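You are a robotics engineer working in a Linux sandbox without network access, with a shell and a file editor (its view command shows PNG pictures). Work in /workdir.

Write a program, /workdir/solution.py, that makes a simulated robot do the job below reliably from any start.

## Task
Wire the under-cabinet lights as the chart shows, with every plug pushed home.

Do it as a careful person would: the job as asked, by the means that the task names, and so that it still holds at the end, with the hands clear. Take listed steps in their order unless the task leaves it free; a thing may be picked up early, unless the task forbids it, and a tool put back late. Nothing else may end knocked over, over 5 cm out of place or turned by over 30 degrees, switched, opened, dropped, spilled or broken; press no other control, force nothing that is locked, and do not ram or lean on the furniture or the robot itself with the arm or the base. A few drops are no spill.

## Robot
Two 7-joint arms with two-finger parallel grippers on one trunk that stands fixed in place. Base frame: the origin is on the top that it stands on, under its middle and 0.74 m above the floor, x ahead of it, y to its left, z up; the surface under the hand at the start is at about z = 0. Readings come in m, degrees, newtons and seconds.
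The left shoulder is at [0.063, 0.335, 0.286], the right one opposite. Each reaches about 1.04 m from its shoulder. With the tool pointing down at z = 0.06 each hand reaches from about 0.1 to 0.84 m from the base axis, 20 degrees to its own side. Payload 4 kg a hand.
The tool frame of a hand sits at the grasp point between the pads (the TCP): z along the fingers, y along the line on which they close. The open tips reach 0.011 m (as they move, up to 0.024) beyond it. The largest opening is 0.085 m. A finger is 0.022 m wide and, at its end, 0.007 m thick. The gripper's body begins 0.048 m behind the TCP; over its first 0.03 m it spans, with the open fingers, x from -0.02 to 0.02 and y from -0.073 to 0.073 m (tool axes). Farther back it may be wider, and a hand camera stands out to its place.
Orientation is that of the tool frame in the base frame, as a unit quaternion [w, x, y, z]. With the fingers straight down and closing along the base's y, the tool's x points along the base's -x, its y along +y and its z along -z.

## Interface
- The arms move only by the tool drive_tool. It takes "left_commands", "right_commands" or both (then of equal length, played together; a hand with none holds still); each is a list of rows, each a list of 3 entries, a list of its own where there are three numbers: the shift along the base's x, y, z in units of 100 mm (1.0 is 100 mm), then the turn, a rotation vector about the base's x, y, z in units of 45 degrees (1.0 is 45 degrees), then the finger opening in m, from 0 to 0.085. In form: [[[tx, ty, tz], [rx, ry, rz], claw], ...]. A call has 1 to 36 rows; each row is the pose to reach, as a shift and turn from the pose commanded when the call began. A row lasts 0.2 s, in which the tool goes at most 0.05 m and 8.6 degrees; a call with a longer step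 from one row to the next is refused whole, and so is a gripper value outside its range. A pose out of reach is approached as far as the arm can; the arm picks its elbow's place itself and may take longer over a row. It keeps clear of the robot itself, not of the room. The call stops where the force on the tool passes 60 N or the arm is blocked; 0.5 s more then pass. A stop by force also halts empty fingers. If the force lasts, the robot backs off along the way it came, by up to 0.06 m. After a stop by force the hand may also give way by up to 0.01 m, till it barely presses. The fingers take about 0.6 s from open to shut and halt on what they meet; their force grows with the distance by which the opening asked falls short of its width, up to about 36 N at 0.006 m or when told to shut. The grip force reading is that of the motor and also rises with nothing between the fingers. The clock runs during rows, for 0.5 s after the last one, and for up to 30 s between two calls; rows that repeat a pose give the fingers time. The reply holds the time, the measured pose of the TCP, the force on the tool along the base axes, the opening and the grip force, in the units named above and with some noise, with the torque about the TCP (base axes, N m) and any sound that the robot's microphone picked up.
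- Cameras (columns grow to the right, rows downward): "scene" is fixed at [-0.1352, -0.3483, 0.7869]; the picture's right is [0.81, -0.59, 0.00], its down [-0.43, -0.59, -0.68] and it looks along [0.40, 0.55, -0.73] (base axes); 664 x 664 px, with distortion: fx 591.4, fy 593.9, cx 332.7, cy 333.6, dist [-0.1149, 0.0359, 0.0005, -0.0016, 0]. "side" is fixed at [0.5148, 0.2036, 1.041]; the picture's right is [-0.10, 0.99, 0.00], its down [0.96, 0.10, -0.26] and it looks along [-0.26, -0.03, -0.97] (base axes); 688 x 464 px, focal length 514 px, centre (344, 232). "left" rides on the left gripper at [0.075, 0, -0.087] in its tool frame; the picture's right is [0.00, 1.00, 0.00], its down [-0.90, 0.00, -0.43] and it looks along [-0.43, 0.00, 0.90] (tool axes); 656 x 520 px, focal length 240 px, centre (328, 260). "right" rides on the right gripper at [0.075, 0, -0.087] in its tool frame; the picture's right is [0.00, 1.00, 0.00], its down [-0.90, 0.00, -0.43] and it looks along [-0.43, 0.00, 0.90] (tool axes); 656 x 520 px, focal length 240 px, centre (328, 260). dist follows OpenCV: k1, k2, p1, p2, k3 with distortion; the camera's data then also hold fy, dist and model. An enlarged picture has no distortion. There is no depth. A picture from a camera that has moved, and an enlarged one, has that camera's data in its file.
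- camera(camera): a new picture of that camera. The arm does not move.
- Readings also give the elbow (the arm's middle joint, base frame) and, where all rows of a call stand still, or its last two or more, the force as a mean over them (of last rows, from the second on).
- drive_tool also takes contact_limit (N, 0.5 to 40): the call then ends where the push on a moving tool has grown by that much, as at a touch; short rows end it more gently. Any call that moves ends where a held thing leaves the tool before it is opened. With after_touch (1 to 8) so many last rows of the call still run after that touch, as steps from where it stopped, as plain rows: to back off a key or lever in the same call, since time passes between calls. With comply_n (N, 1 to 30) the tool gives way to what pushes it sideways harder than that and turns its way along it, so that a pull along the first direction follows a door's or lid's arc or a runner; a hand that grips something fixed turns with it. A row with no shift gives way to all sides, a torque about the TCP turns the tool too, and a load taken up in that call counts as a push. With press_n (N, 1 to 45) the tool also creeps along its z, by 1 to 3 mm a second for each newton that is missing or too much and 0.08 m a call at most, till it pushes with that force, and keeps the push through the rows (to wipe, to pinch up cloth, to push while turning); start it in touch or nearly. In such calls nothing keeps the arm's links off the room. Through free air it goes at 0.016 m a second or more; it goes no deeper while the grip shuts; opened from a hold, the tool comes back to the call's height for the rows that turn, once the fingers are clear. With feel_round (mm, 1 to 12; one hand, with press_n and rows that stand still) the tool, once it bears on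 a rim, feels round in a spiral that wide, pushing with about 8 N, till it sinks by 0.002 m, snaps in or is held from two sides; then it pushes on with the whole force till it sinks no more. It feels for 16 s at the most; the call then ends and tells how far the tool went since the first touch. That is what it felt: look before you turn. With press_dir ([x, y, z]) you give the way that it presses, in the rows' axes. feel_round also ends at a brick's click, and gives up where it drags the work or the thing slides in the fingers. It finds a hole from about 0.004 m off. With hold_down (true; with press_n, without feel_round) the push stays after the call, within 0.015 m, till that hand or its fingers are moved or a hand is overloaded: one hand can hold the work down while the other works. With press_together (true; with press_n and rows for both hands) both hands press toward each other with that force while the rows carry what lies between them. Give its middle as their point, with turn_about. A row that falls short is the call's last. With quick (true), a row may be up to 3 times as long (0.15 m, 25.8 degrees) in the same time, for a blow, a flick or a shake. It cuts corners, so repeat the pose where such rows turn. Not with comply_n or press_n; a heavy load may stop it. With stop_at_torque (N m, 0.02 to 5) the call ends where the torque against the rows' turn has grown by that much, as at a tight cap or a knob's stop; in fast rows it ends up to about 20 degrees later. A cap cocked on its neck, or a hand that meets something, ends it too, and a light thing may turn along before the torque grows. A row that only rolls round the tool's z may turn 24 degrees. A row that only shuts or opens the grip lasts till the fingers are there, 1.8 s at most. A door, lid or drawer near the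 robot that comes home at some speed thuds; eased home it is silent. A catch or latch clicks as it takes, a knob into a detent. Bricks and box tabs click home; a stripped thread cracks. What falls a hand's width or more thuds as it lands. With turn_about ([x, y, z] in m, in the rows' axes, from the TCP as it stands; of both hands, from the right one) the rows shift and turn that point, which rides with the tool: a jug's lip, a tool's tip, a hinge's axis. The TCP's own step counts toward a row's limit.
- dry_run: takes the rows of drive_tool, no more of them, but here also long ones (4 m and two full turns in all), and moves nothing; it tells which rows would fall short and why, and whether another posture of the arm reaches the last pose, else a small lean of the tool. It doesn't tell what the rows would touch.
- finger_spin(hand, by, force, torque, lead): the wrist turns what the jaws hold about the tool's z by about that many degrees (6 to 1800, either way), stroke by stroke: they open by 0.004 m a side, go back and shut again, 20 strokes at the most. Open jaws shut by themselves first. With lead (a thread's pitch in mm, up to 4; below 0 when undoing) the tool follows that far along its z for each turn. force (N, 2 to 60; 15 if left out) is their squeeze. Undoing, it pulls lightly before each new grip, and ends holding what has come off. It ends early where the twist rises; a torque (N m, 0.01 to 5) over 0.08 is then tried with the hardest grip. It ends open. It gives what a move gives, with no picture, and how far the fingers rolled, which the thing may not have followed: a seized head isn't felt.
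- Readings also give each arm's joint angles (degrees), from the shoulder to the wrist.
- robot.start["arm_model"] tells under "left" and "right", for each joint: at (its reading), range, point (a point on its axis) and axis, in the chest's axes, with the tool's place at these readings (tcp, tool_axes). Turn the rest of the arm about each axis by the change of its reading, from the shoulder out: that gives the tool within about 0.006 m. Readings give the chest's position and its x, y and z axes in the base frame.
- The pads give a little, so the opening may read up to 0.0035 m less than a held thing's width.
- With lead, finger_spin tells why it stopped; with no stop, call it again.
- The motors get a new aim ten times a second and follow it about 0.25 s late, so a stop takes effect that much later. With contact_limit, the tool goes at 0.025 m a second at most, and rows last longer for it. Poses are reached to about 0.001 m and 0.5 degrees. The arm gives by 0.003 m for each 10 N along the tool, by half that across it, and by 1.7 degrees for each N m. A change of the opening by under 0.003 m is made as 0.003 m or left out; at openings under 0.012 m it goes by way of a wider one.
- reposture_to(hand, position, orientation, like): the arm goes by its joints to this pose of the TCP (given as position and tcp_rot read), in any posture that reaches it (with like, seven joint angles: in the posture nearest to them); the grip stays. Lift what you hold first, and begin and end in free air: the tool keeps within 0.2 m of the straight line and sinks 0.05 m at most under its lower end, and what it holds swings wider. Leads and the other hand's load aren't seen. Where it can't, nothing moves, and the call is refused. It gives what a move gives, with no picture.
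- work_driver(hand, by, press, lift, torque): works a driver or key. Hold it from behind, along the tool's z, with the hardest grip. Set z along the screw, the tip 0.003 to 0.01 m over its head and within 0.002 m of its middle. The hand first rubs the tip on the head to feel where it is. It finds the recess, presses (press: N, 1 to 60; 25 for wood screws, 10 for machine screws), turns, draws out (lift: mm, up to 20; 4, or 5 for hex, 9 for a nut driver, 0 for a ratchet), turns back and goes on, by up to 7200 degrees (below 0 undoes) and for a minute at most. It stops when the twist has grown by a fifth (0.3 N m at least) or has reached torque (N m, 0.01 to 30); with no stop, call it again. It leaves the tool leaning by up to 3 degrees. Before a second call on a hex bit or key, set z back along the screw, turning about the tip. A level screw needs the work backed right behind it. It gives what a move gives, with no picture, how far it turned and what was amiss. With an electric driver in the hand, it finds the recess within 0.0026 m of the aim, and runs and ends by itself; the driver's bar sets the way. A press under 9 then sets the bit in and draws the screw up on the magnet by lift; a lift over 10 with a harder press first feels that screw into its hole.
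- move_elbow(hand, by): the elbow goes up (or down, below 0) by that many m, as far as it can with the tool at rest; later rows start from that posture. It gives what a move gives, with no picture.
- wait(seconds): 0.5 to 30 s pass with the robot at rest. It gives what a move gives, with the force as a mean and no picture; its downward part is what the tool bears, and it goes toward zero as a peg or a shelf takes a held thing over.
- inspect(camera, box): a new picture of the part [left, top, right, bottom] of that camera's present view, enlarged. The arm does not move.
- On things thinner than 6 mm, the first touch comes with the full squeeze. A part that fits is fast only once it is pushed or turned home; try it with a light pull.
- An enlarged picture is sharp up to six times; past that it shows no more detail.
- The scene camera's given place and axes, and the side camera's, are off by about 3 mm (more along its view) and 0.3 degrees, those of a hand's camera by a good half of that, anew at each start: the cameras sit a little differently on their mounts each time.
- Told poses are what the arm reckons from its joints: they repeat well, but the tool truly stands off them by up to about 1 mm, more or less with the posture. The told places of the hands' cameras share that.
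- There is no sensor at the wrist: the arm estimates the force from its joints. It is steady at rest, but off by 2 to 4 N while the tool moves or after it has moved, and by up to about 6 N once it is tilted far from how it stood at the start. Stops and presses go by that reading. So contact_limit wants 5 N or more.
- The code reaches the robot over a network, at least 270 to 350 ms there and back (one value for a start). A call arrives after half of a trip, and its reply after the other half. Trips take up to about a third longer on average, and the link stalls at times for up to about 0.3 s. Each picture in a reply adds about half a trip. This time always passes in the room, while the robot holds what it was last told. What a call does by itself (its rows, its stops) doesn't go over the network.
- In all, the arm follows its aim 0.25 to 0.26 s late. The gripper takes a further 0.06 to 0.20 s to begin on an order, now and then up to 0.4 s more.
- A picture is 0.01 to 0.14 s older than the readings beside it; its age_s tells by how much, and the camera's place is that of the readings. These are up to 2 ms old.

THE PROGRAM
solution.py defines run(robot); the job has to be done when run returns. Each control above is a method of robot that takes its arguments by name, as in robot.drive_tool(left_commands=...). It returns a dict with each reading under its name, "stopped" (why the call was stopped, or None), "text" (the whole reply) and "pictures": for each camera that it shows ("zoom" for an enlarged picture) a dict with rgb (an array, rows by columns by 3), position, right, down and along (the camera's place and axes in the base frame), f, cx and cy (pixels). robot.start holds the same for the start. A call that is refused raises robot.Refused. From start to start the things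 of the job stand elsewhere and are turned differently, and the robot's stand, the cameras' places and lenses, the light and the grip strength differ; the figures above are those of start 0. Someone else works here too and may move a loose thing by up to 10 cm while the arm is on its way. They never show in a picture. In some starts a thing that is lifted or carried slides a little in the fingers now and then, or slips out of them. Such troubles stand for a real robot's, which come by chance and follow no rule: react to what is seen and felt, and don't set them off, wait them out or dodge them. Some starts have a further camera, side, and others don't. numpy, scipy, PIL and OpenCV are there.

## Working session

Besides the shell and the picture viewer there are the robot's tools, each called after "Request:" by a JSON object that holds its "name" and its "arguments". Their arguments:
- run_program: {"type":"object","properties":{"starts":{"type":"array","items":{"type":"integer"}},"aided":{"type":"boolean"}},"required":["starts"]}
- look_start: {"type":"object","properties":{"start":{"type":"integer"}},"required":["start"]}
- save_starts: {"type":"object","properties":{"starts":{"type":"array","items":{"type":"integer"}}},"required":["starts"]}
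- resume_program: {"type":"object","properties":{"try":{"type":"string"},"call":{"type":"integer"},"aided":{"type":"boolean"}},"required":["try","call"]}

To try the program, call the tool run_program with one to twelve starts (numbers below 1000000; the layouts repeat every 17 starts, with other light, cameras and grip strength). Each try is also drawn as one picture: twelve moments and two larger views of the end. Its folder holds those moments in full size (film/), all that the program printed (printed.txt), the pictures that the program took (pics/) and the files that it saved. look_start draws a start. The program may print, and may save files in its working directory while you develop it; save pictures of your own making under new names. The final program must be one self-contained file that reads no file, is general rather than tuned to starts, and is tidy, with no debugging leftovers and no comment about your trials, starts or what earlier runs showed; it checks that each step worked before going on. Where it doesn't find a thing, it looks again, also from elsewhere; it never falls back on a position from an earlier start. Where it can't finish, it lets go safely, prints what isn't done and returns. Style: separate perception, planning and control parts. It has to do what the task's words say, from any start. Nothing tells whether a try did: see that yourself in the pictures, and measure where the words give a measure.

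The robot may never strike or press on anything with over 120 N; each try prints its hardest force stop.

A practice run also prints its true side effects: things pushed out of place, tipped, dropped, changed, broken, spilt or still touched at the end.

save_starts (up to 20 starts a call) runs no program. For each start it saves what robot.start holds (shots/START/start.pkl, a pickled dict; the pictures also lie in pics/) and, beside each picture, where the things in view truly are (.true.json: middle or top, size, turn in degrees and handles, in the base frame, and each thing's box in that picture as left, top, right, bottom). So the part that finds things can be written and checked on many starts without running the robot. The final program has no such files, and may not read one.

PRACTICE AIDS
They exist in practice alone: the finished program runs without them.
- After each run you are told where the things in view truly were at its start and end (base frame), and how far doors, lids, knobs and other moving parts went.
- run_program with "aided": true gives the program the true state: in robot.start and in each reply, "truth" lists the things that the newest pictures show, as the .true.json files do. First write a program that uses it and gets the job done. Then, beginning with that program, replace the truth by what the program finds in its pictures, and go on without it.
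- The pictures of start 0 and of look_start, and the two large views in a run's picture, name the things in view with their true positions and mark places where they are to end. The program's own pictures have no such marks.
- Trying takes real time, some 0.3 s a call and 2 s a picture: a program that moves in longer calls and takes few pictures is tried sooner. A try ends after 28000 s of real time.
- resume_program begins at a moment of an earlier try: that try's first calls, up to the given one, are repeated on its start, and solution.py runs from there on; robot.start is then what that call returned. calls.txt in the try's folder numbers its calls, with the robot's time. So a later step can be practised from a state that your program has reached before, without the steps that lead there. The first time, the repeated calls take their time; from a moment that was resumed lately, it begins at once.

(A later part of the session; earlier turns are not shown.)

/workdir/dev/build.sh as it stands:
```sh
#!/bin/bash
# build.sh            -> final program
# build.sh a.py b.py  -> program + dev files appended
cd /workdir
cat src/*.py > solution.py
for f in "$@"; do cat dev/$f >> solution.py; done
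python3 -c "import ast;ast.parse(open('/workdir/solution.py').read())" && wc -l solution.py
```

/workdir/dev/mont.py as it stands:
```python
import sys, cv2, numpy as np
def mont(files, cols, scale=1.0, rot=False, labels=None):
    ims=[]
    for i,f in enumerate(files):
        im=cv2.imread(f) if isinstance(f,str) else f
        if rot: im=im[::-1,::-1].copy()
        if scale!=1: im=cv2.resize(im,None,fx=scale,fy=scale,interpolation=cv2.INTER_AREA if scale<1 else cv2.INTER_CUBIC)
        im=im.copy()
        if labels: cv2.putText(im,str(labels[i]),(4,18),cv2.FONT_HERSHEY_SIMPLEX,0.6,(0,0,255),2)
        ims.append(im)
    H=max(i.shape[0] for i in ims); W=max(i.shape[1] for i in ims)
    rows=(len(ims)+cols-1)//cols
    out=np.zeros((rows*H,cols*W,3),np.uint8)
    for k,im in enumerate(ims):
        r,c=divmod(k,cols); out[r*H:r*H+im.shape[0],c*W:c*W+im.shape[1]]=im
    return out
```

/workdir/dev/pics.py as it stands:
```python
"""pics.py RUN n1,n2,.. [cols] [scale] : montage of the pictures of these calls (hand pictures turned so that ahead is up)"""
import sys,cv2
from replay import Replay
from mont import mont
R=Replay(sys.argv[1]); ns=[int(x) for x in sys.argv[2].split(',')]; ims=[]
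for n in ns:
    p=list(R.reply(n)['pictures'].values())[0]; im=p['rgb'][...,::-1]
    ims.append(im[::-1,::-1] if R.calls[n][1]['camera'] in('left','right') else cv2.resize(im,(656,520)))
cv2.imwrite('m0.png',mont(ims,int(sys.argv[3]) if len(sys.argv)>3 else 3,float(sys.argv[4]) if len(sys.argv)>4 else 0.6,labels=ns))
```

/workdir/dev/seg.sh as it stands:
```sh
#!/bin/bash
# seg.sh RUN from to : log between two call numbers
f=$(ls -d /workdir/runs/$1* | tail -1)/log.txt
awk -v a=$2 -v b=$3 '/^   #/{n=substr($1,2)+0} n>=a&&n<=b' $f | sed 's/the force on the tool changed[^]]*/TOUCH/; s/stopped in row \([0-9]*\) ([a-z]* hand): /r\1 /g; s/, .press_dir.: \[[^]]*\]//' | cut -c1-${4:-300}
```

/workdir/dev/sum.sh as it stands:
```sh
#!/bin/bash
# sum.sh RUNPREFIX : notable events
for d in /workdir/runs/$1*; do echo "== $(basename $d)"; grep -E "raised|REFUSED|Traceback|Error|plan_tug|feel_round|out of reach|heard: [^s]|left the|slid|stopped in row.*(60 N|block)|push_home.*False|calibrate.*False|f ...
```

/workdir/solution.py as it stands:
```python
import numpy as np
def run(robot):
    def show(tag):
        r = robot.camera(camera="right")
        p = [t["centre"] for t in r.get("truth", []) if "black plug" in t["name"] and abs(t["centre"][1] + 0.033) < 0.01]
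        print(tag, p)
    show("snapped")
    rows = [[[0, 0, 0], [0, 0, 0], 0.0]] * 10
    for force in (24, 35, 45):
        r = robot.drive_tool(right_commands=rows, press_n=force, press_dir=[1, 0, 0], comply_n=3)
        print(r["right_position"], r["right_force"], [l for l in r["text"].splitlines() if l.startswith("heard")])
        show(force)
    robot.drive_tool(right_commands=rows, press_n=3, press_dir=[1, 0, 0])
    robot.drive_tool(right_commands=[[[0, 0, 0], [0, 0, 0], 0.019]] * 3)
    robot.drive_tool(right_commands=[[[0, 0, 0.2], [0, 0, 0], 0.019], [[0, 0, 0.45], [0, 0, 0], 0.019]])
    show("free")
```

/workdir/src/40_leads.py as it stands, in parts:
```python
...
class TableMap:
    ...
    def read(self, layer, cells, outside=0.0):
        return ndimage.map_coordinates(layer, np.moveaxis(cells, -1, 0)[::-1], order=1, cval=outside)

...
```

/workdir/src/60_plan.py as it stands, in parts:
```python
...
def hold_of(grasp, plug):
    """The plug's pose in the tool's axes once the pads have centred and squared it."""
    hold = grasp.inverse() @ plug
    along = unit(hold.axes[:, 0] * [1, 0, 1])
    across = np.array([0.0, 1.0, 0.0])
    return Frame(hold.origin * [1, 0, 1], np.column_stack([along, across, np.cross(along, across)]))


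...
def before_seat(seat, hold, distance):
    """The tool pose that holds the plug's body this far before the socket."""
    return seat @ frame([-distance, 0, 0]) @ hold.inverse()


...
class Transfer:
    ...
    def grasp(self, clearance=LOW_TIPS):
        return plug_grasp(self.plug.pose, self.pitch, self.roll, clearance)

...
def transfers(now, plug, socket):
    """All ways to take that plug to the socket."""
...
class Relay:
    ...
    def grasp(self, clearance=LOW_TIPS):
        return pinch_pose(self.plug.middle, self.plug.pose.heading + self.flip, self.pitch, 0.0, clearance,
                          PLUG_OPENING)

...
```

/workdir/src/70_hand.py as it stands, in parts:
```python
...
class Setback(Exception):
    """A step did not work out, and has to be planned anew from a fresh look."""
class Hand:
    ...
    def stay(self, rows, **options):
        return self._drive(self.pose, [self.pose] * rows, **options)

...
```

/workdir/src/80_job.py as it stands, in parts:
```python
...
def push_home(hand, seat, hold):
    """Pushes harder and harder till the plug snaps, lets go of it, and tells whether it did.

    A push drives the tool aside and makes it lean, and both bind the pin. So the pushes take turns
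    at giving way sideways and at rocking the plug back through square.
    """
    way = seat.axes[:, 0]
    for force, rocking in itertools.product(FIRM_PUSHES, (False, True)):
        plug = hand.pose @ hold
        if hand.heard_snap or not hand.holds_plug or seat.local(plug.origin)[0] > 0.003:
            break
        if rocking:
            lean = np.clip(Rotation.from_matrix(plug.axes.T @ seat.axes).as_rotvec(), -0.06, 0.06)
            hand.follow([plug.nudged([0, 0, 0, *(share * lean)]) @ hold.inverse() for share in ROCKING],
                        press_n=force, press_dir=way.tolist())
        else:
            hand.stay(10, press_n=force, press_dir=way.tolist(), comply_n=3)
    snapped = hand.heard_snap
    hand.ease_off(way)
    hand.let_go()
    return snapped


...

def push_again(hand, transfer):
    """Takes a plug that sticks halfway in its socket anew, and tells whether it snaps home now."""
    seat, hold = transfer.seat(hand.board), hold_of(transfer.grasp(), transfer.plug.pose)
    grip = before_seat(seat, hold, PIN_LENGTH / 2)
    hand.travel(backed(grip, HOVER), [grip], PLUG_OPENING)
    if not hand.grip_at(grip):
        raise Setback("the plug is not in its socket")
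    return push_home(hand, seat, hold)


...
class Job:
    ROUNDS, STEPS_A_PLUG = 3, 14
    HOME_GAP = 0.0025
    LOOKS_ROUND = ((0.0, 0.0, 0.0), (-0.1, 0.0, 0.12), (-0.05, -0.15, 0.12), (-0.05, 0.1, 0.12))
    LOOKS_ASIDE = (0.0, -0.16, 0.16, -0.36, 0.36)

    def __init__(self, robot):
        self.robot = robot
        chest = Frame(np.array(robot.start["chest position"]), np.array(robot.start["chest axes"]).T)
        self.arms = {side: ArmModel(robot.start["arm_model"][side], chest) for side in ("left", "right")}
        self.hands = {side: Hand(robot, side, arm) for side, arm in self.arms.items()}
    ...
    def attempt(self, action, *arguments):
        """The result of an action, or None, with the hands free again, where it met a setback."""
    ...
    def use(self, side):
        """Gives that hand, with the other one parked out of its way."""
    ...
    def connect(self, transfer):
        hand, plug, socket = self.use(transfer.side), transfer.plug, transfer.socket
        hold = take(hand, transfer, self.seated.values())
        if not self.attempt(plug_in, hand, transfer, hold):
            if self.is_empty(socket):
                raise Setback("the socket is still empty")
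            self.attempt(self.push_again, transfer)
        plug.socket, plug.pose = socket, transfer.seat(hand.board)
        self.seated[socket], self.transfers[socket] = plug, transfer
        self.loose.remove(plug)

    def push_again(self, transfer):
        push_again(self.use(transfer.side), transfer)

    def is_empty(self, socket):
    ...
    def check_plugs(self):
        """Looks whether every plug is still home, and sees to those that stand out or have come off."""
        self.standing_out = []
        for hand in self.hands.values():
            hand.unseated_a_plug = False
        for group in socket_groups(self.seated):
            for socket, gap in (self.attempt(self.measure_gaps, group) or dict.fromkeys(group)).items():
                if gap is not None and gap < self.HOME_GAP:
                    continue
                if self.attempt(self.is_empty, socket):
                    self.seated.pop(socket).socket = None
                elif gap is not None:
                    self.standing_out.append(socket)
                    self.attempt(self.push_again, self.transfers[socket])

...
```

```bash
cd /workdir; python3 - <<'E'
def sub(p,old,new):
    s=open(p).read(); assert s.count(old)==1,(p,old,s.count(old)); open(p,'w').write(s.replace(old,new))
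p='src/80_job.py'
sub(p,'''    at giving way sideways and at rocking the plug back through square.
    """
    way = seat.axes[:, 0]
''','''    at giving way sideways and at rocking the plug back through square. The snap comes a little
    short of flush, so one harder push follows it.
    """
    way, last_force = seat.axes[:, 0], LIGHT_PUSH
''')
sub(p,'''            hand.stay(10, press_n=force, press_dir=way.tolist(), comply_n=3)
    snapped = hand.heard_snap
''','''            hand.stay(10, press_n=force, press_dir=way.tolist(), comply_n=3)
        last_force = force
    snapped = hand.heard_snap
    if snapped and hand.holds_plug:
        hand.stay(8, press_n=min(last_force + 10, max(FIRM_PUSHES)), press_dir=way.tolist(), comply_n=3)
''')
sub(p,'''def push_again(hand, transfer):
    """Takes a plug that sticks halfway in its socket anew, and tells whether it snaps home now."""
    seat, hold = transfer.seat(hand.board), hold_of(transfer.grasp(), transfer.plug.pose)
    grip = before_seat(seat, hold, PIN_LENGTH / 2)
''','''def push_again(hand, transfer, gap):
    """Takes a plug anew that stands out of its socket by about that gap, and pushes it home."""
    seat, hold = transfer.seat(hand.board), hold_of(transfer.grasp(), transfer.plug.pose)
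    grip = before_seat(seat, hold, gap)
''')
sub(p,'''        raise Setback("the plug is not in its socket")
    return push_home(hand, seat, hold)
''','''        raise Setback("the plug is not in its socket")
    push_home(hand, seat, hold)
''')
sub(p,'HOME_GAP = 0.0025','HOME_GAP = 0.0012')
sub(p,'''            self.attempt(self.push_again, transfer)
''','''            self.attempt(self.push_again, transfer, PIN_LENGTH / 2)
''')
sub(p,'''    def push_again(self, transfer):
        push_again(self.use(transfer.side), transfer)
''','''    def push_again(self, transfer, gap):
        push_again(self.use(transfer.side), transfer, gap)
''')
sub(p,'self.attempt(self.push_again, self.transfers[socket])','self.attempt(self.push_again, self.transfers[socket], gap)')
E
cat > dev/short.py <<'E'
# dev only: makes the final check believe that two plugs stand out, to exercise push_again on plugs that are home
_sg, _told = seated_gap, set()
def seated_gap(view, colour, seat):
    gap = _sg(view, colour, seat); key = len(_told); _told.add(key)
    return 0.0016 if key in (0, 3, 8) else gap
E
dev/build.sh hooks.py spies.py short.py
```

```text
2141 solution.py
```

Request:
{"name": "run_program", "arguments": {"starts": [4087,5101,5110], "aided": true}}

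```text
start 4087: the program ran to its end; ended at 893 s after 378 calls; force stops 0; side effects: none; picture: runs/023_start4087/film.png
truly, at the start (base frame, m): black link lead middle [0.205, 0.377, 0.002]; black plug middle [0.308, 0.42, 0.006], turned -82.0 degrees; black plug middle [0.316, 0.365, 0.006], turned -82.0 degrees; black link lead middle [0.2, 0.224, 0.002]; black plug middle [0.3, 0.273, 0.006], turned -79.0 degrees; black plug middle [0.312, 0.218, 0.006], turned -79.0 degrees; white link lead middle [0.18, 0.046, 0.002]; white plug middle [0.284, 0.086, 0.006], turned -83.0 degrees; white plug middle [0.291, 0.031, 0.006], turned -83.0 degrees; white link lead middle [0.195, -0.134, 0.002]; white plug middle [0.28, -0.062, 0.006], turned -64.0 degrees; white plug middle [0.304, -0.113, 0.006], turned -64.0 degrees; white link lead middle [0.218, -0.321, 0.002]; white plug middle [0.299, -0.244, 0.006], turned -61.0 degrees; white plug middle [0.326, -0.293, 0.006], turned -61.0 degrees; wiring chart middle [0.619, 0.059, 0.133], turned -92.0 degrees
truly, at the end (base frame, m): black link lead middle [0.314, 0.302, 0.033]; black plug middle [0.374, 0.37, 0.031], turned -89.0 degrees; black plug middle [0.373, 0.288, 0.031], turned -87.0 degrees; black link lead middle [0.267, 0.157, 0.014]; black plug middle [0.372, 0.251, 0.032], turned -91.0 degrees; black plug middle [0.374, 0.067, 0.031], turned -90.0 degrees; white link lead middle [0.269, 0.062, 0.011]; white plug middle [0.374, 0.155, 0.031], turned -89.0 degrees; white plug middle [0.374, -0.047, 0.031], turned -91.0 degrees; white link lead middle [0.267, -0.059, 0.012]; white plug middle [0.374, 0.029, 0.031], turned -89.0 degrees; white plug middle [0.373, -0.15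, 0.031], turned -91.0 degrees; white link lead middle [0.274, -0.136, 0.014]; white plug middle [0.373, -0.009, 0.031], turned -89.0 degrees; white plug middle [0.373, -0.265, 0.031], turned -90.0 degrees
Not done for certain: the plug in DIMMER OUT still stood out at the last look.

start 5101: the program ran to its end; ended at 734 s after 315 calls; force stops 0; side effects: none; picture: runs/023_start5101/film.png
truly, at the start (base frame, m): black link lead middle [0.268, 0.231, 0.002]; black plug middle [0.379, 0.243, 0.006], turned -99.0 degrees; black plug middle [0.37, 0.187, 0.006], turned -99.0 degrees; black link lead middle [0.21, 0.085, 0.002]; black plug middle [0.318, 0.112, 0.006], turned -90.0 degrees; black plug middle [0.318, 0.056, 0.006], turned -91.0 degrees; white link lead middle [0.262, -0.046, 0.002]; white plug middle [0.373, -0.053, 0.006], turned -108.0 degrees; white plug middle [0.355, -0.106, 0.006], turned -108.0 degrees; white link lead middle [0.179, -0.161, 0.002]; white plug middle [0.287, -0.132, 0.006], turned -89.0 degrees; white plug middle [0.287, -0.188, 0.006], turned -89.0 degrees; white link lead middle [0.206, -0.334, 0.002]; white plug middle [0.312, -0.368, 0.006], turned -122.0 degrees; white plug middle [0.283, -0.415, 0.006], turned -122.0 degrees; wiring chart middle [0.672, 0.017, 0.133], turned -89.0 degrees
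truly, at the end (base frame, m): black link lead middle [0.316, 0.232, 0.014]; black plug middle [0.424, 0.27, 0.031], turned -90.0 degrees; black plug middle [0.423, 0.189, 0.032], turned -89.0 degrees; black link lead middle [0.317, 0.065, 0.012]; black plug middle [0.424, 0.151, 0.031], turned -89.0 degrees; black plug middle [0.424, -0.033, 0.031], turned -91.0 degrees; white link lead middle [0.318, -0.053, 0.012]; white plug middle [0.423, 0.055, 0.031], turned -90.0 degrees; white plug middle [0.424, -0.147, 0.031], turned -91.0 degrees; white link lead middle [0.318, -0.163, 0.013]; white plug middle [0.424, -0.071, 0.031], turned -91.0 degrees; white plug middle [0.424, -0.25, 0.031], turned -91.0 degrees; white link lead middle [0.324, -0.239, 0.014]; white plug middle [0.423, -0.109, 0.032], turned -91.0 degrees; white plug middle [0.423, -0.365, 0.031], turned -91.0 degrees

start 5110: the program ran to its end; ended at 848 s after 362 calls; force stops 0; side effects: none; picture: runs/023_start5110/film.png
truly, at the start (base frame, m): black link lead middle [0.35, -0.152, 0.002]; black plug middle [0.283, -0.063, 0.006], turned 23.0 degrees; black plug middle [0.334, -0.041, 0.006], turned 23.0 degrees; black link lead middle [0.533, -0.125, 0.003]; black plug middle [0.443, -0.057, 0.006], turned 44.0 degrees; black plug middle [0.488, -0.023, 0.006], turned 34.0 degrees; white link lead middle [0.533, -0.114, 0.004]; white plug middle [0.552, -0.004, 0.006], turned -28.0 degrees; white plug middle [0.604, -0.027, 0.006], turned -25.0 degrees; white link lead middle [0.656, -0.189, 0.002]; white plug middle [0.635, -0.079, 0.006], turned -3.0 degrees; white plug middle [0.691, -0.083, 0.006], turned -3.0 degrees; white link lead middle [0.836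, -0.198, 0.002]; white plug middle [0.864, -0.09, 0.006], turned -30.0 degrees; white plug middle [0.913, -0.117, 0.006], turned -30.0 degrees; wiring chart middle [0.572, 0.329, 0.133], turned -1.0 degrees
truly, at the end (base frame, m): black link lead middle [0.317, -0.034, 0.014]; black plug middle [0.28, 0.074, 0.031], turned 0.0 degrees; black plug middle [0.361, 0.073, 0.032], turned 1.0 degrees; black link lead middle [0.489, -0.032, 0.011]; black plug middle [0.399, 0.074, 0.031], turned 1.0 degrees; black plug middle [0.583, 0.073, 0.031], turned 0.0 degrees; white link lead middle [0.607, -0.037, 0.012]; white plug middle [0.495, 0.073, 0.031], turned 2.0 degrees; white plug middle [0.697, 0.073, 0.031], turned -2.0 degrees; white link lead middle [0.718, -0.033, 0.014]; white plug middle [0.621, 0.074, 0.031], turned 0.0 degrees; white plug middle [0.8, 0.074, 0.031], turned -1.0 degrees; white link lead middle [0.783, -0.026, 0.017]; white plug middle [0.659, 0.074, 0.031], turned -1.0 degrees; white plug middle [0.915, 0.074, 0.031], turned 0.0 degrees; wiring chart middle [0.572, 0.329, 0.133], turned -1.0 degrees
```

```bash
cd /workdir; for d in runs/023*; do echo $d $(grep '^seated_gap' $d/log.txt | sed 's/.*\] //' | awk '{print $1}' | tr '\n' ' '); done; dev/sum.sh 023 150 | grep -v -E "^is_touched|^rest_pose|^plan_tug|push_home"; dev/seg.sh 023_start4087 97 108 170;  grep -n "seated_gap.*0.250" runs/023_start4087/log.txt | cut -c1-100; awk '/seated_gap.*0.250/{n++} n==1' runs/023_start4087/log.txt | head -32 | sed 's/\["stopped.*/STOP/; s/, .press_dir.: \[[^]]*\]//' | cut -c1-170
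```

```text
runs/023_start4087 -1.2 -1.1 -0.6 -0.4 -0.5 -0.6 0.0 2.1 -0.5 -0.4 -1.1 -1.1 -0.6 -0.4 -0.6 -0.8 -0.3 1.9 -0.6 -0.6 -0.5 -0.7 -0.5 -0.4 -0.6 -0.8 -0.2 2.0 -0.4 -0.5
runs/023_start5101 -0.2 0.3 -0.8 -0.3 -0.2 -0.0 -0.8 -0.5 -1.3 -0.9 -0.1 0.2 -0.8 -0.1 -0.4 -0.1 -0.8 -0.6 0.0 -0.3
runs/023_start5110 -0.3 -0.1 -0.1 -0.3 -0.2 0.0 0.0 0.1 0.1 0.1 -0.4 -0.0 0.3 -0.0 0.0 0.2 -0.0 0.0 0.4 -0.0
== 023_start4087
   #107 t254.2 r 10 {'press_n': 40, 'comply_n': 3} [0.3664 0.2507 0.0529] [ 0.3  0.2 -5.7] F [-1.8, -1.2, 0.9] w 0.012 j7 110.8 ['r10 the arm was bloc
   #109 t260.9 r 10 {'press_n': 45, 'comply_n': 3} [0.3704 0.2506 0.0525] [  0.9   0.4 -11.7] F [-1.7, 0.1, 0.9] w 0.012 j7 115.5 ['r10 the arm was bl
   #110 t264.8 r 13 {'press_n': 45} [0.3722 0.2512 0.0526] [  1.4  -1.2 -15.1] F [-2.8, -0.8, 1.1] w 0.012 j7 118.2 ['heard: snap', 'r13 the arm was b
is_empty [0.0s] NOTE PANTRY False
   #242 t552.9 l 10 {'press_n': 40, 'comply_n': 3} [ 0.3698 -0.2655  0.0534] [ -0.    0.1 -11.1] F [-1.1, 0.5, 0.4] w 0.012 j7 112.9 ['r10 the arm was
   #244 t559.6 l 10 {'press_n': 45, 'comply_n': 3} [ 0.3743 -0.2655  0.0527] [ -0.4   1.2 -18.1] F [-2.0, 2.0, -0.1] w 0.012 j7 119.8 ['r10 the arm wa
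   #245 t562.2 l 13 {'press_n': 45} [ 0.3743 -0.2655  0.0524] [ -1.4   1.5 -18.2] F [-43.3, 9.8, 8.2] w 0.012 j7 121.8 ['left hand out of reach, appro
is_empty [0.1s] NOTE CONTROLLER 2 False
seated_gap [0.0s] black [0.3817 0.2508 0.032 ] 2.1 match 0.89 NOTE
is_empty [0.1s] NOTE DIMMER OUT False
   #287 t665.0 r 10 {'press_n': 40, 'comply_n': 3} [0.3687 0.2512 0.0527] [-0.9 -0.2 -9.5] F [-1.0, -0.7, 0.6] w 0.012 j7 110.3 ['r10 the arm was bloc
   #289 t671.7 r 10 {'press_n': 45, 'comply_n': 3} [0.3723 0.2518 0.0525] [ -0.4  -2.1 -16.4] F [-3.2, -1.2, -0.2] w 0.012 j7 116.0 ['r10 the arm was 
   #290 t674.9 r 13 {'press_n': 45} [0.3729 0.2517 0.0526] [  1.6  -3.2 -19.4] F [-46.0, -10.6, 7.2] w 0.012 j7 121.3 ['right hand out of reach, appro
is_empty [0.0s] NOTE DIMMER IN False
recover [0.0s] NOTE False [-50.3, 21.2, 0.7, 101.1, -0.4, 57.5, 111.8]
seated_gap [0.1s] black [0.3817 0.2508 0.032 ] 1.9 match 0.90 NOTE
is_empty [0.1s] NOTE DIMMER OUT False
   #341 t805.7 r 10 {'press_n': 40, 'comply_n': 3} [0.3694 0.2518 0.0536] [ -0.7  -1.3 -10.7] F [-3.3, -1.6, -0.2] w 0.012 j7 108.6 ['r10 the arm was 
   #343 t812.4 r 10 {'press_n': 45, 'comply_n': 3} [0.3721 0.2518 0.0532] [ -0.   -2.2 -15.9] F [-3.5, -2.1, 0.3] w 0.012 j7 114.1 ['r10 the arm was b
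   #344 t815.6 r 13 {'press_n': 45} [0.3732 0.2521 0.0533] [  1.8  -3.5 -18.9] F [-47.3, -10.2, 6.1] w 0.012 j7 120.7 ['right hand out of reach, appro
seated_gap [0.1s] black [0.3819 0.2514 0.032 ] 2.0 match 0.91 NOTE
is_empty [0.1s] NOTE DIMMER OUT False
   #368 t867.7 r 10 {'press_n': 40, 'comply_n': 3} [0.3706 0.2521 0.054 ] [ -0.9  -2.1 -11.5] F [-1.9, -0.3, 0.4] w 0.012 j7 111.2 ['r10 the arm was b
   #370 t874.5 r 10 {'press_n': 45, 'comply_n': 3} [0.3728 0.2522 0.0538] [  0.1  -3.2 -15.5] F [-2.6, -1.8, 0.9] w 0.012 j7 115.8 ['r10 the arm was b
   #371 t877.7 r 13 {'press_n': 45} [0.3733 0.2519 0.054 ] [  1.6  -3.5 -18.6] F [-47.1, -10.2, 5.8] w 0.012 j7 120.5 ['right hand out of reach, appro
snaps: 24 24 14 45 14 24 14 24 24 14  min certainty: 28 40 40 
== 023_start5101
is_empty [0.1s] NOTE PANTRY False
is_empty [0.1s] NOTE CONTROLLER 2 False
is_empty [0.1s] NOTE DIMMER IN False
   #299 t698.5 r 10 {'press_n': 40, 'comply_n': 3} [0.4222 0.1894 0.0512] [  0.3  -2.6 -12. ] F [-0.8, -2.0, 0.0] w 0.0119 j7 115.7 ['r10 the arm was 
   #301 t705.2 r 10 {'press_n': 45, 'comply_n': 3} [0.4227 0.189  0.0516] [  0.9  -2.5 -15.5] F [-1.9, -3.4, 1.7] w 0.0119 j7 118.9 ['r10 the arm was 
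snaps: 24 24 14 14 14 24 24 24 24 24  min certainty: 5 5 25 
== 023_start5110
recover [0.0s] NOTE False [-46.2, 25.1, -0.4, 95.1, 0.1, 59.7, -104.3]
take raised Setback('the plug is no longer there')
take raised Setback('the plug is no longer there')
plan_relay [0.1s] NOTE w[ 0.596 -0.034]h-135 left flip 0 pitch 0 to [ 0.5825 -0.1083  0.    ] h90
take raised Setback('the plug is no longer there')
lay_over raised Setback('the plug is no longer there')
fit_held_plug [0.0s] match 0.96 0.98 moved [-0.9568 -0.1359  1.9157] [ 0.3 -0.2  4.7] err [-0.1596  0.1929  0.053 ] dh 1.0 NOTE slid
plan_relay [0.0s] NOTE w[ 0.863 -0.094]h59 right flip 0 pitch 30 to [ 0.6732 -0.1385  0.    ] h90
plan_relay [0.0s] NOTE w[ 0.9   -0.115]h-2 right flip 180 pitch -30 to [ 0.6732 -0.1385  0.    ] h90
   #284 t653.5 r 8 {'press_n': 34, 'comply_n': 3} [0.8995 0.0595 0.0495] [ 88.5 -38.8  19. ] F [-1.0, -1.1, 1.2] w 0.0119 j7 -110.1 ['r8 the arm was b
is_empty [0.1s] NOTE PANTRY False
   #305 t709.7 r 10 {'press_n': 40, 'comply_n': 3} [0.9035 0.0666 0.045 ] [ 90.2 -38.5  11.8] F [1.2, -1.7, 1.4] w 0.0119 j7 -116.1 ['r10 the arm was 
is_empty [0.1s] NOTE CONTROLLER 2 False
   #324 t760.4 r 10 {'press_n': 32, 'comply_n': 3} [0.6592 0.0673 0.0532] [90.   1.4 -1.7] F [-1.0, -30.9, 0.3] w 0.0119 j7 -124.0 ['right hand out of
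   #325 t763.7 r 13 {'press_n': 32} [0.6595 0.0709 0.0519] [90.   1.1 -1.4] F [2.0, -31.3, -1.8] w 0.0119 j7 -124.2 ['right hand out of reach, approac
is_empty [0.1s] NOTE DIMMER IN False
snaps: 24 24 24 14 24 24 24 24 14 24  min certainty: 12 23 23 
   #97 t226.5 r 4  [0.352  0.2514 0.0524] [ 0.3 -0.1  0.5] F [-0.2, -1.7, 0.3] w 0.012 j7 104.6 
   #98 t227.7 r 2  [0.352  0.2513 0.0524] [ 0.2 -0.1  0.5] F [0.4, -2.1, 0.2] w 0.012 j7 104.6 
   #99 t229.5 r 1 {'contact_limit': 7} [0.36   0.2509 0.0509] [ 0.3 -0.2  0.1] F [0.2, -1.7, -0.2] w 0.012 j7 105.9 ["r1 TOUCH]
   #100 t232.3 r 10 {'press_n': 14} [0.3624 0.2511 0.0511] [ 0.3 -0.3 -0.8] F [-13.9, -5.0, 2.6] w 0.012 j7 106.8 
enter [0.0s] True at [-3.3417 -0.0391 -1.0467]
   #101 t235.1 r 10 {'press_n': 24, 'comply_n': 3} [0.365  0.2505 0.0517] [ 1.4 -0.1 -2.1] F [-24.0, -3.1, 3.2] w 0.012 j7 109.0 
   #102 t238.5 r 13 {'press_n': 24} [0.3651 0.2505 0.0516] [ 1.1  0.  -1.9] F [-24.5, -2.4, 2.1] w 0.012 j7 108.7 
   #103 t241.3 r 10 {'press_n': 24, 'comply_n': 3} [0.3651 0.2505 0.0516] [ 1.1  0.  -1.8] F [-23.7, -2.3, 2.5] w 0.012 j7 108.6 
   #104 t244.7 r 13 {'press_n': 24} [0.3651 0.2505 0.0516] [ 1.1  0.  -1.8] F [-24.6, -3.4, 2.0] w 0.012 j7 108.7 
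   #105 t247.5 r 10 {'press_n': 32, 'comply_n': 3} [0.3654 0.2505 0.0519] [ 1.5 -0.2 -2.8] F [-31.6, -3.0, 2.4] w 0.012 j7 109.6 
   #106 t250.9 r 13 {'press_n': 32} [0.3657 0.2507 0.052 ] [ 1.4 -0.3 -3. ] F [-32.9, -4.8, 2.8] w 0.012 j7 109.8 
   #107 t254.2 r 10 {'press_n': 40, 'comply_n': 3} [0.3664 0.2507 0.0529] [ 0.3  0.2 -5.7] F [-1.8, -1.2, 0.9] w 0.012 j7 110.8 ['r10 the arm was blocked; the commanded p
   #108 t257.6 r 13 {'press_n': 40} [0.3687 0.2515 0.0524] [ 1.2 -1.1 -8.8] F [-39.1, -14.9, 10.0] w 0.012 j7 114.0 
386:seated_gap [0.0s] black [0.3817 0.2508 0.032 ] 2.1 match 0.89 NOTE
456:seated_gap [0.1s] black [0.3817 0.2508 0.032 ] 1.9 match 0.90 NOTE
seated_gap [0.0s] black [0.3817 0.2508 0.032 ] 2.1 match 0.89 NOTE
   #272 t623.6 l 8  [0.3463 0.1947 0.1092] [-0.1 22.1 30. ] F [3.0, -1.8, -2.2] w 0.0852 j7 61.4 
   #273 pic54 inspect {'camera': 'left', 'box': [291, 175, 422, 279]}
is_empty [0.1s] NOTE DIMMER OUT False
   #274 t629.4 l 21  [0.3362 0.5209 0.2429] [90.  -0.3  0.2] F [-0.1, -2.0, -1.6] w 0.0852 j7 128.8 
   #275 t631.2 l 5  [0.2633 0.6299 0.3005] [90.  -0.1  0.2] F [-0.5, -2.1, -0.8] w 0.0852 j7 151.1 
   #276 t636.5 r 21  [0.3566 0.1742 0.1276] [-10.4   0.1   0.1] F [-0.3, 0.8, 0.1] w 0.0192 j7 93.2 
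   #277 t637.9 r 3  [0.3644 0.2515 0.1108] [ 0.2 -0.1  0.1] F [0.5, 1.2, 0.6] w 0.0192 j7 104.7 
   #278 t639.6 r 5  [0.3653 0.2513 0.0725] [ 0.1 -0.   0.2] F [1.5, 2.0, 0.6] w 0.0192 j7 103.8 
   #279 t641.5 r 3 {'contact_limit': 9} [0.3643 0.251  0.0508] [-0.5 -0.  -0.5] F [1.2, 1.4, 0.6] w 0.0192 j7 103.2 
   #280 t643.1 r 3  [0.3643 0.2511 0.0511] [-0.3 -0.  -0.3] F [1.3, 1.5, 0.8] w 0.0124 j7 103.2 
   #281 t645.9 r 10 {'press_n': 24, 'comply_n': 3} [0.3658 0.251  0.0521] [ 0.2  0.  -3.7] F [-23.8, -1.2, 3.0] w 0.0124 j7 106.6 
   #282 t649.4 r 13 {'press_n': 24} [0.3661 0.2512 0.0521] [-0.2 -0.2 -3.8] F [-24.0, -1.3, 2.3] w 0.0124 j7 106.4 
   #283 t652.2 r 10 {'press_n': 24, 'comply_n': 3} [0.3668 0.2512 0.0527] [-0.2 -0.1 -5.3] F [-24.1, 1.2, 0.5] w 0.012 j7 107.5 
   #284 t655.6 r 13 {'press_n': 24} [0.3669 0.2512 0.0527] [-0.2 -0.2 -5.4] F [-24.5, -0.5, 1.8] w 0.012 j7 107.7 
   #285 t658.4 r 10 {'press_n': 32, 'comply_n': 3} [0.3673 0.2512 0.053 ] [-0.3 -0.2 -6.8] F [-31.6, -0.3, 1.4] w 0.012 j7 108.8 
   #286 t661.8 r 13 {'press_n': 32} [0.3675 0.2512 0.0528] [-0.3 -0.1 -6.9] F [-31.2, -0.4, 0.9] w 0.012 j7 108.8 
   #287 t665.0 r 10 {'press_n': 40, 'comply_n': 3} [0.3687 0.2512 0.0527] [-0.9 -0.2 -9.5] F [-1.0, -0.7, 0.6] w 0.012 j7 110.3 ['stopped in row 10 (right hand): the arm 
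   #288 t668.5 r 13 {'press_n': 40} [0.3707 0.2515 0.0522] [  0.6  -1.4 -12.9] F [-40.6, -14.9, 8.3] w 0.012 j7 114.3 
   #289 t671.7 r 10 {'press_n': 45, 'comply_n': 3} [0.3723 0.2518 0.0525] [ -0.4  -2.1 -16.4] F [-3.2, -1.2, -0.2] w 0.012 j7 116.0 ['stopped in row 10 (right hand): the 
   #290 t674.9 r 13 {'press_n': 45} [0.3729 0.2517 0.0526] [  1.6  -3.2 -19.4] F [-46.0, -10.6, 7.2] w 0.012 j7 121.3 ['right hand out of reach, approached as far as the 
   #291 t676.9 r 6 {'press_n': 3} [0.3719 0.2518 0.0519] [ -0.   -1.5 -16.7] F [-2.7, 2.3, 0.5] w 0.012 j7 116.4 
   #292 t679.0 r 3  [0.3718 0.2518 0.0518] [ -0.1  -1.5 -16.6] F [1.7, 1.5, 0.1] w 0.0188 j7 116.3 
   #293 t680.8 r 5  [0.3878 0.2518 0.0951] [ -0.1  -1.5 -16.6] F [0.5, 0.5, -0.9] w 0.0188 j7 119.0 
push_home [0.1s] False
   #294 t683.8 r 7  [0.396  0.3264 0.1093] [-0.3 21.7  0.1] F [1.0, 1.2, -0.3] w 0.0852 j7 108.6 
   #295 pic55 inspect {'camera': 'right', 'box': [187, 127, 381, 280]}
seated_gap [0.0s] black [0.3819 0.2894 0.032 ] -0.5 match 1.00
seated_gap [0.0s] black [0.382  0.3704 0.032 ] -0.4 match 0.98
   #296 t686.4 r 5  [0.3462 0.2464 0.11  ] [ 0.1 22.2 30.1] F [2.0, 1.0, -1.8] w 0.0852 j7 58.0 
   #297 pic56 inspect {'camera': 'right', 'box': [275, 179, 406, 283]}
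is_empty [0.0s] NOTE DIMMER IN False
```

```bash
cd /workdir/dev; dev=..; ./seg.sh 023_start4087 94 96 200;  ./seg.sh 023_start4087 107 118 170; ./seg.sh 023_start4087 268 272 100; python3 pics.py 023_start4087 96,116,271,273 2 1.0
```

```text
   #94 t218.4 r 3  [0.2965 0.2669 0.0262] [43.3 -0.2 -0.2] F [0.3, -0.5, 1.1] w 0.012 j7 138.1 
   #95 t224.1 r 10 {'contact_limit': 12} [0.3073 0.2521 0.0513] [-0.1  0.3 -0.2] F [-0.2, -0.8, 0.0] w 0.012 j7 100.0 
   #96 pic24 inspect {'camera': 'right', 'box': [216, 243, 438, 419]}
sight_sockets [0.0s] ['DIMMER OUT'] of ['DIMMER OUT'] miss [0.3365 0.0763]
fit_held_plug [0.2s] match 0.57 0.67 moved [ 0.8733 -0.0436  0.2348] [-0.4  0.  -0.3] err [ 1.6973  0.2248 -0.6499] dh -0.5
   #107 t254.2 r 10 {'press_n': 40, 'comply_n': 3} [0.3664 0.2507 0.0529] [ 0.3  0.2 -5.7] F [-1.8, -1.2, 0.9] w 0.012 j7 110.8 ['r10 the arm was blocked; the commanded p
   #108 t257.6 r 13 {'press_n': 40} [0.3687 0.2515 0.0524] [ 1.2 -1.1 -8.8] F [-39.1, -14.9, 10.0] w 0.012 j7 114.0 
   #109 t260.9 r 10 {'press_n': 45, 'comply_n': 3} [0.3704 0.2506 0.0525] [  0.9   0.4 -11.7] F [-1.7, 0.1, 0.9] w 0.012 j7 115.5 ['r10 the arm was blocked; the commanded
   #110 t264.8 r 13 {'press_n': 45} [0.3722 0.2512 0.0526] [  1.4  -1.2 -15.1] F [-2.8, -0.8, 1.1] w 0.012 j7 118.2 ['heard: snap', 'r13 the arm was blocked (hand on some
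   #111 t267.2 r 8 {'press_n': 45, 'comply_n': 3} [0.373  0.2514 0.053 ] [  1.9  -1.9 -18.1] F [-41.0, -0.8, 1.9] w 0.012 j7 120.6 
   #112 t269.2 r 6 {'press_n': 3} [0.3719 0.2509 0.0525] [  1.2  -0.4 -16.2] F [-3.5, 18.0, -8.9] w 0.012 j7 118.6 
   #113 t271.2 r 3  [0.3717 0.251  0.0524] [  1.1  -0.4 -15.9] F [0.4, 1.1, 1.2] w 0.0188 j7 118.4 
   #114 t272.8 r 4  [0.389  0.2435 0.1003] [  1.2  -1.3 -16. ] F [-1.2, 0.8, 0.7] w 0.0188 j7 120.1 
push_home [0.1s] True
   #115 t275.6 r 9  [0.2408 0.0503 0.2998] [-0.3  0.2 -0.1] F [0.3, -0.5, -0.4] w 0.0852 j7 103.9 
   #116 pic25 inspect {'camera': 'right', 'box': [0, 0, 370, 293]}
   #117 pic26 inspect {'camera': 'right', 'box': [286, 0, 656, 293]}
survey [2.3s] y=-0.01 w[0.279 0.085]h7>1 c146 | w[0.287 0.03 ]h6>0 c146 | w[ 0.3   -0.116]h24>5 c148 | w[ 0.322 -0.297]h26>4 c91 | w[ 0.295 -0.248]h30>3 c91 | w[ 0.276 -0
finger_room [0.0s] w[0.279 0.085]h7 0.002 err [ 0.3512  0.0303 -0.1696] dh -0.2
finger_room [0.0s] w[0.287 0.03 ]h6 0.002 err [ 0.7095 -0.8405  0.0855] dh -1.4
finger_room [0.0s] w[0.279 0.085]h7 0.002 err [ 0.3512  0.0303 -0.1696] dh -0.2
finger_room [0.0s] w[0.287 0.03 ]h6 0.002 err [ 0.7095 -0.8405  0.0855] dh -1.4
plan_transfer [0.2s] right w[0.279 0.085]h7 -> SINK pitch 0 roll 0 seat 0 cost 0.0 sure 146
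   #118 t281.4 r 8  [0.2799 0.0861 0.086 ] [ 7.  -0.3 -1.4] F [-0.4, -0.1, 0.6] w 0.0852 j7 103.4 
   #268 t616.6 l 3  [ 0.3717 -0.0094  0.0523] [  1.1  -1.4 -13. ] F [0.5, -2.3, 1.1] w 0.0188 j7 118
   #269 t618.4 l 5  [ 0.3854 -0.0052  0.1018] [  1.6  -1.3 -12. ] F [0.0, 0.3, -0.6] w 0.0188 j7 119
push_home [0.1s] False
   #270 t620.6 l 7  [0.3951 0.2007 0.1106] [-0.1  0.2 -0.2] F [1.2, -2.8, -2.1] w 0.0852 j7 131.3 
   #271 pic53 inspect {'camera': 'left', 'box': [228, 122, 432, 283]}
seated_gap [0.0s] white [0.3815 0.1543 0.032 ] 0.0 match 0.96
seated_gap [0.0s] black [0.3817 0.2508 0.032 ] 2.1 match 0.89 NOTE
   #272 t623.6 l 8  [0.3463 0.1947 0.1092] [-0.1 22.1 30. ] F [3.0, -1.8, -2.2] w 0.0852 j7 61.4 
```

View /workdir/dev/m0.png

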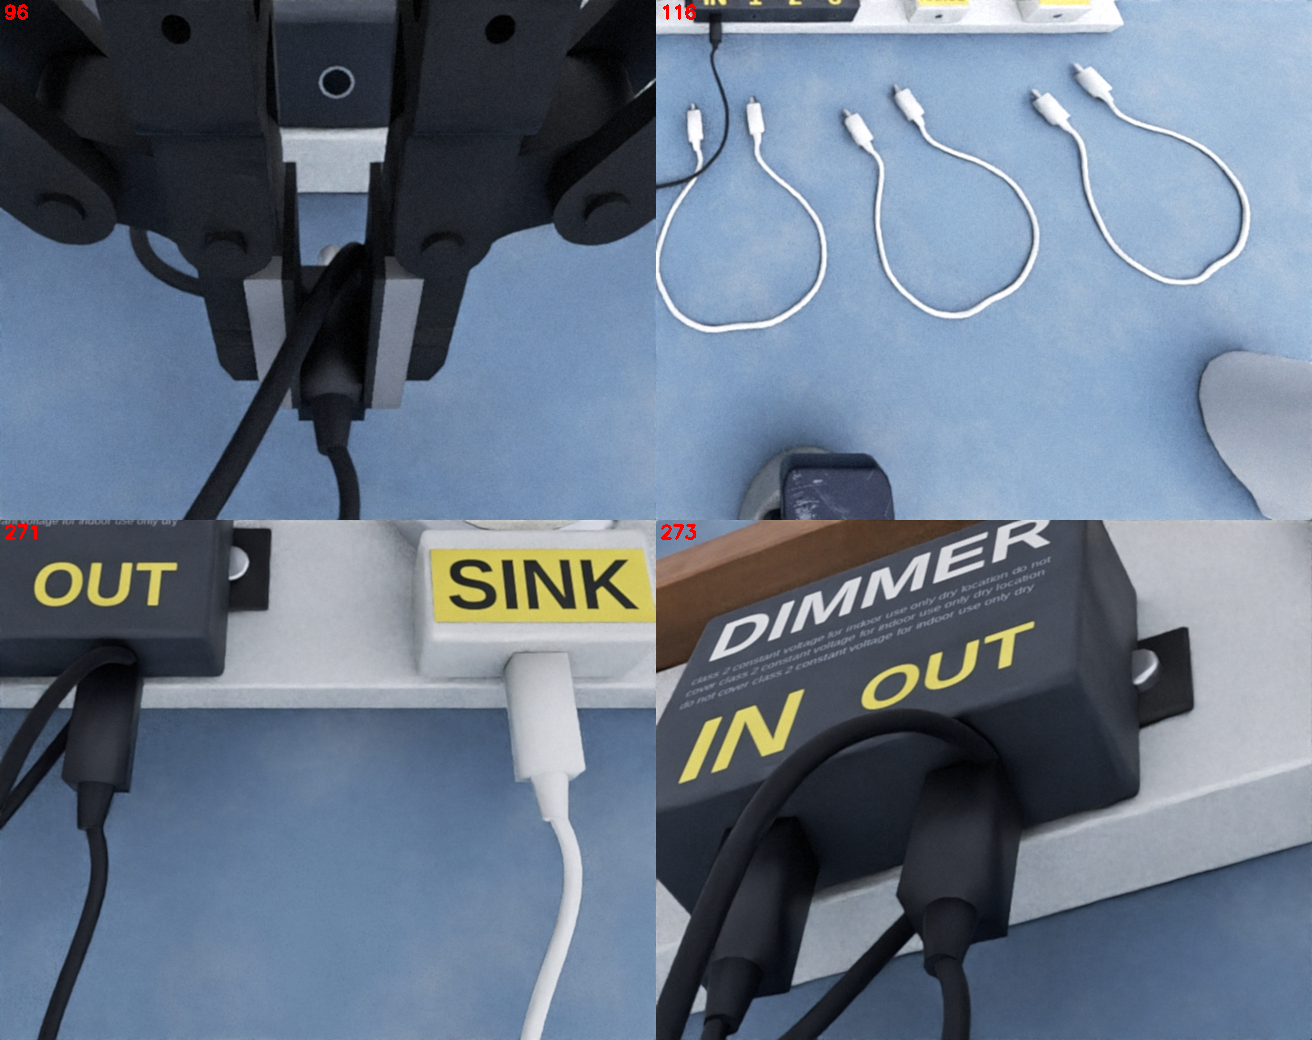

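```bash
cd /workdir/dev; ./seg.sh 023_start4087 84 93 140 | grep -v "^   #.* t[0-9]"; ./seg.sh 019_start4087 82 89 140 | grep -v "^   #.* t[0-9]"; python3 pics.py 023_start4087 91 2 0.9; cp m0.png m1.png;  python3 pics.py 019_start4087 88,93 2 0.9; python3 -c "
import cv2,numpy as np
a,b=cv2.imread('m1.png'),cv2.imread('m0.png'); cv2.imwrite('m0.png',np.hstack([a[:,:590],b]))"
```

```text
push_home [0.0s] True
   #86 pic21 inspect {'camera': 'left', 'box': [0, 0, 370, 293]}
   #87 pic22 inspect {'camera': 'left', 'box': [286, 0, 656, 293]}
survey [3.2s] y=0.09 b[0.299 0.268]h44>CONTROLLER IN c150 | w[ 0.276 -0.065]h26>5 c147 | w[0.28  0.085]h6>4 c148 | w[ 0.294 -0.247]h27>None 
finger_room [0.0s] b[0.299 0.268]h44 0.002 err [ 0.1787 -0.4582  0.0681] dh -0.2
finger_room [0.0s] b[0.299 0.268]h44 0.002 err [ 0.1787 -0.4582  0.0681] dh -0.2
plan_transfer [0.1s] right b[0.299 0.268]h44 -> DIMMER OUT pitch 0 roll 0 seat 0 cost 1.1 sure 150
   #91 pic23 inspect {'camera': 'right', 'box': [254, 198, 402, 315]}
finger_room [0.0s] b[0.299 0.268]h43 0.002 err [ 0.0314 -0.469  -0.0336] dh -0.6
   #83 pic21 inspect {'camera': 'left', 'box': [0, 0, 370, 293]}
   #84 pic22 inspect {'camera': 'left', 'box': [286, 0, 656, 293]}
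survey [2.8s] y=0.09 b[0.298 0.269]h35>CONTROLLER IN c150 | w[ 0.276 -0.066]h23>3 c150 | w[0.28  0.085]h6>4 c146 | w[ 0.3   -0.117]h23>1 c15
finger_room [0.0s] b[0.298 0.269]h35 0.002 err [ 0.7708 -0.903   0.0175] dh 0.0
finger_room [0.0s] b[0.298 0.269]h35 0.002 err [ 0.7708 -0.903   0.0175] dh 0.0
plan_transfer [0.1s] right b[0.298 0.269]h35 -> DIMMER OUT pitch 0 roll 0 seat 0 cost 1.0 sure 150
   #88 pic23 inspect {'camera': 'right', 'box': [253, 199, 402, 317]}
finger_room [0.0s] b[0.298 0.27 ]h35 0.002 err [ 1.4469 -0.4414 -0.0722] dh -0.4
```

View /workdir/dev/m0.png

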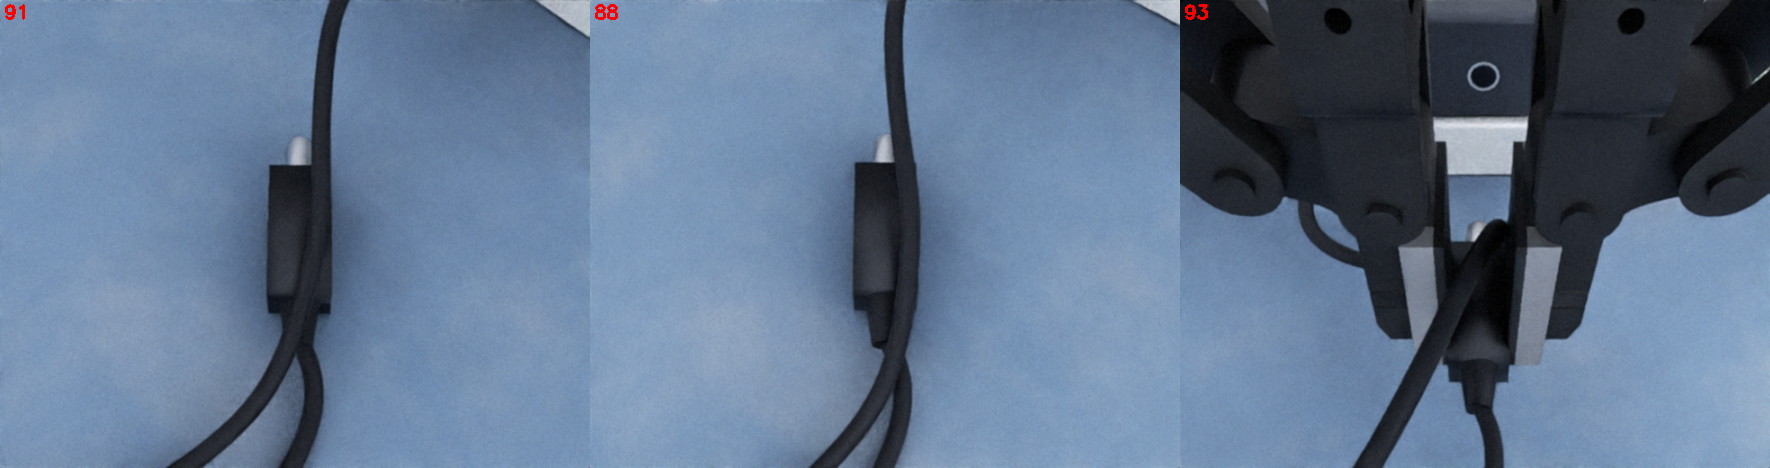

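```bash
cd /workdir/dev; grep -B7 "no longer there" ../runs/023_start5110/log.txt | grep -E "^survey|pic|^plan_|raised" | cut -c1-330; grep -B1 "^take raised" ../runs/023_start5110/log.txt | grep -o "#[0-9]*" | tr -d '#' | tr '\n' ','
```

```text
   #126 pic30 inspect {'camera': 'left', 'box': [286, 0, 656, 293]}
survey [1.9s] y=-0.01 w[ 0.635 -0.084]h85>1 c48 | w[ 0.691 -0.087]h86>0 c48 | w[ 0.913 -0.121]h58>None c253 | w[ 0.596 -0.034]h45>SINK c50
plan_transfer [0.1s] left w[ 0.596 -0.034]h45 -> CONTROLLER 3 pitch 0 roll 0 seat -10 cost 0.2 sure 50
   #128 pic31 inspect {'camera': 'left', 'box': [254, 196, 402, 314]}
take raised Setback('the plug is no longer there')
   #132 pic33 inspect {'camera': 'left', 'box': [286, 0, 656, 293]}
survey [2.1s] y=-0.01 w[ 0.691 -0.087]h85>1 c135 | w[ 0.635 -0.084]h85>0 c135 | w[ 0.912 -0.121]h58>3 c114 | w[ 0.863 -0.093]h60>2 c114 | w[ 0.596 -0.034]h-135>SINK c74
plan_transfer [0.1s] left w[ 0.596 -0.034]h-135 -> CONTROLLER 3 pitch 0 roll 0 seat -10 cost 0.2 sure 74
   #134 pic34 inspect {'camera': 'left', 'box': [253, 198, 402, 316]}
take raised Setback('the plug is no longer there')
   #138 pic36 inspect {'camera': 'left', 'box': [286, 0, 656, 293]}
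survey [2.1s] y=-0.01 w[ 0.691 -0.087]h85>1 c59 | w[ 0.635 -0.084]h86>0 c59 | w[ 0.864 -0.094]h59>None c187 | w[ 0.596 -0.034]h-135>SINK c12
plan_transfer [0.0s] none
plan_relay [0.1s] NOTE w[ 0.596 -0.034]h-135 left flip 0 pitch 0 to [ 0.5825 -0.1083  0.    ] h90
   #140 pic37 inspect {'camera': 'left', 'box': [252, 195, 401, 313]}
take raised Setback('the plug is no longer there')
lay_over raised Setback('the plug is no longer there')
128,134,140,
```

```bash
cd /workdir/dev; ./seg.sh 023_start5110 141 150 200 | grep -v "^   #.* t[0-9]"; python3 pics.py 023_start5110 126,128,132,134,140,144 3 0.8
```

```text
   #143 pic38 inspect {'camera': 'left', 'box': [0, 0, 370, 293]}
   #144 pic39 inspect {'camera': 'left', 'box': [286, 0, 656, 293]}
survey [2.1s] y=-0.01 w[ 0.635 -0.084]h86>1 c49 | w[ 0.691 -0.087]h88>0 c49 | w[ 0.863 -0.093]h59>None c214 | w[ 0.597 -0.033]h47>SINK c27
finger_room [0.0s] w[ 0.597 -0.033]h47 0.0048 err [1.6915 0.729  0.0166] dh 3.1
finger_room [0.0s] w[ 0.597 -0.033]h47 0.0048 err [1.6915 0.729  0.0166] dh 3.1
plan_transfer [0.1s] left w[ 0.597 -0.033]h47 -> CONTROLLER 3 pitch 0 roll 0 seat -10 cost 0.2 sure 27
   #146 pic40 inspect {'camera': 'left', 'box': [252, 197, 400, 314]}
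finger_room [0.0s] w[ 0.598 -0.033]h44 0.0048 err [ 1.913   0.2853 -0.277 ] dh 0.1
```

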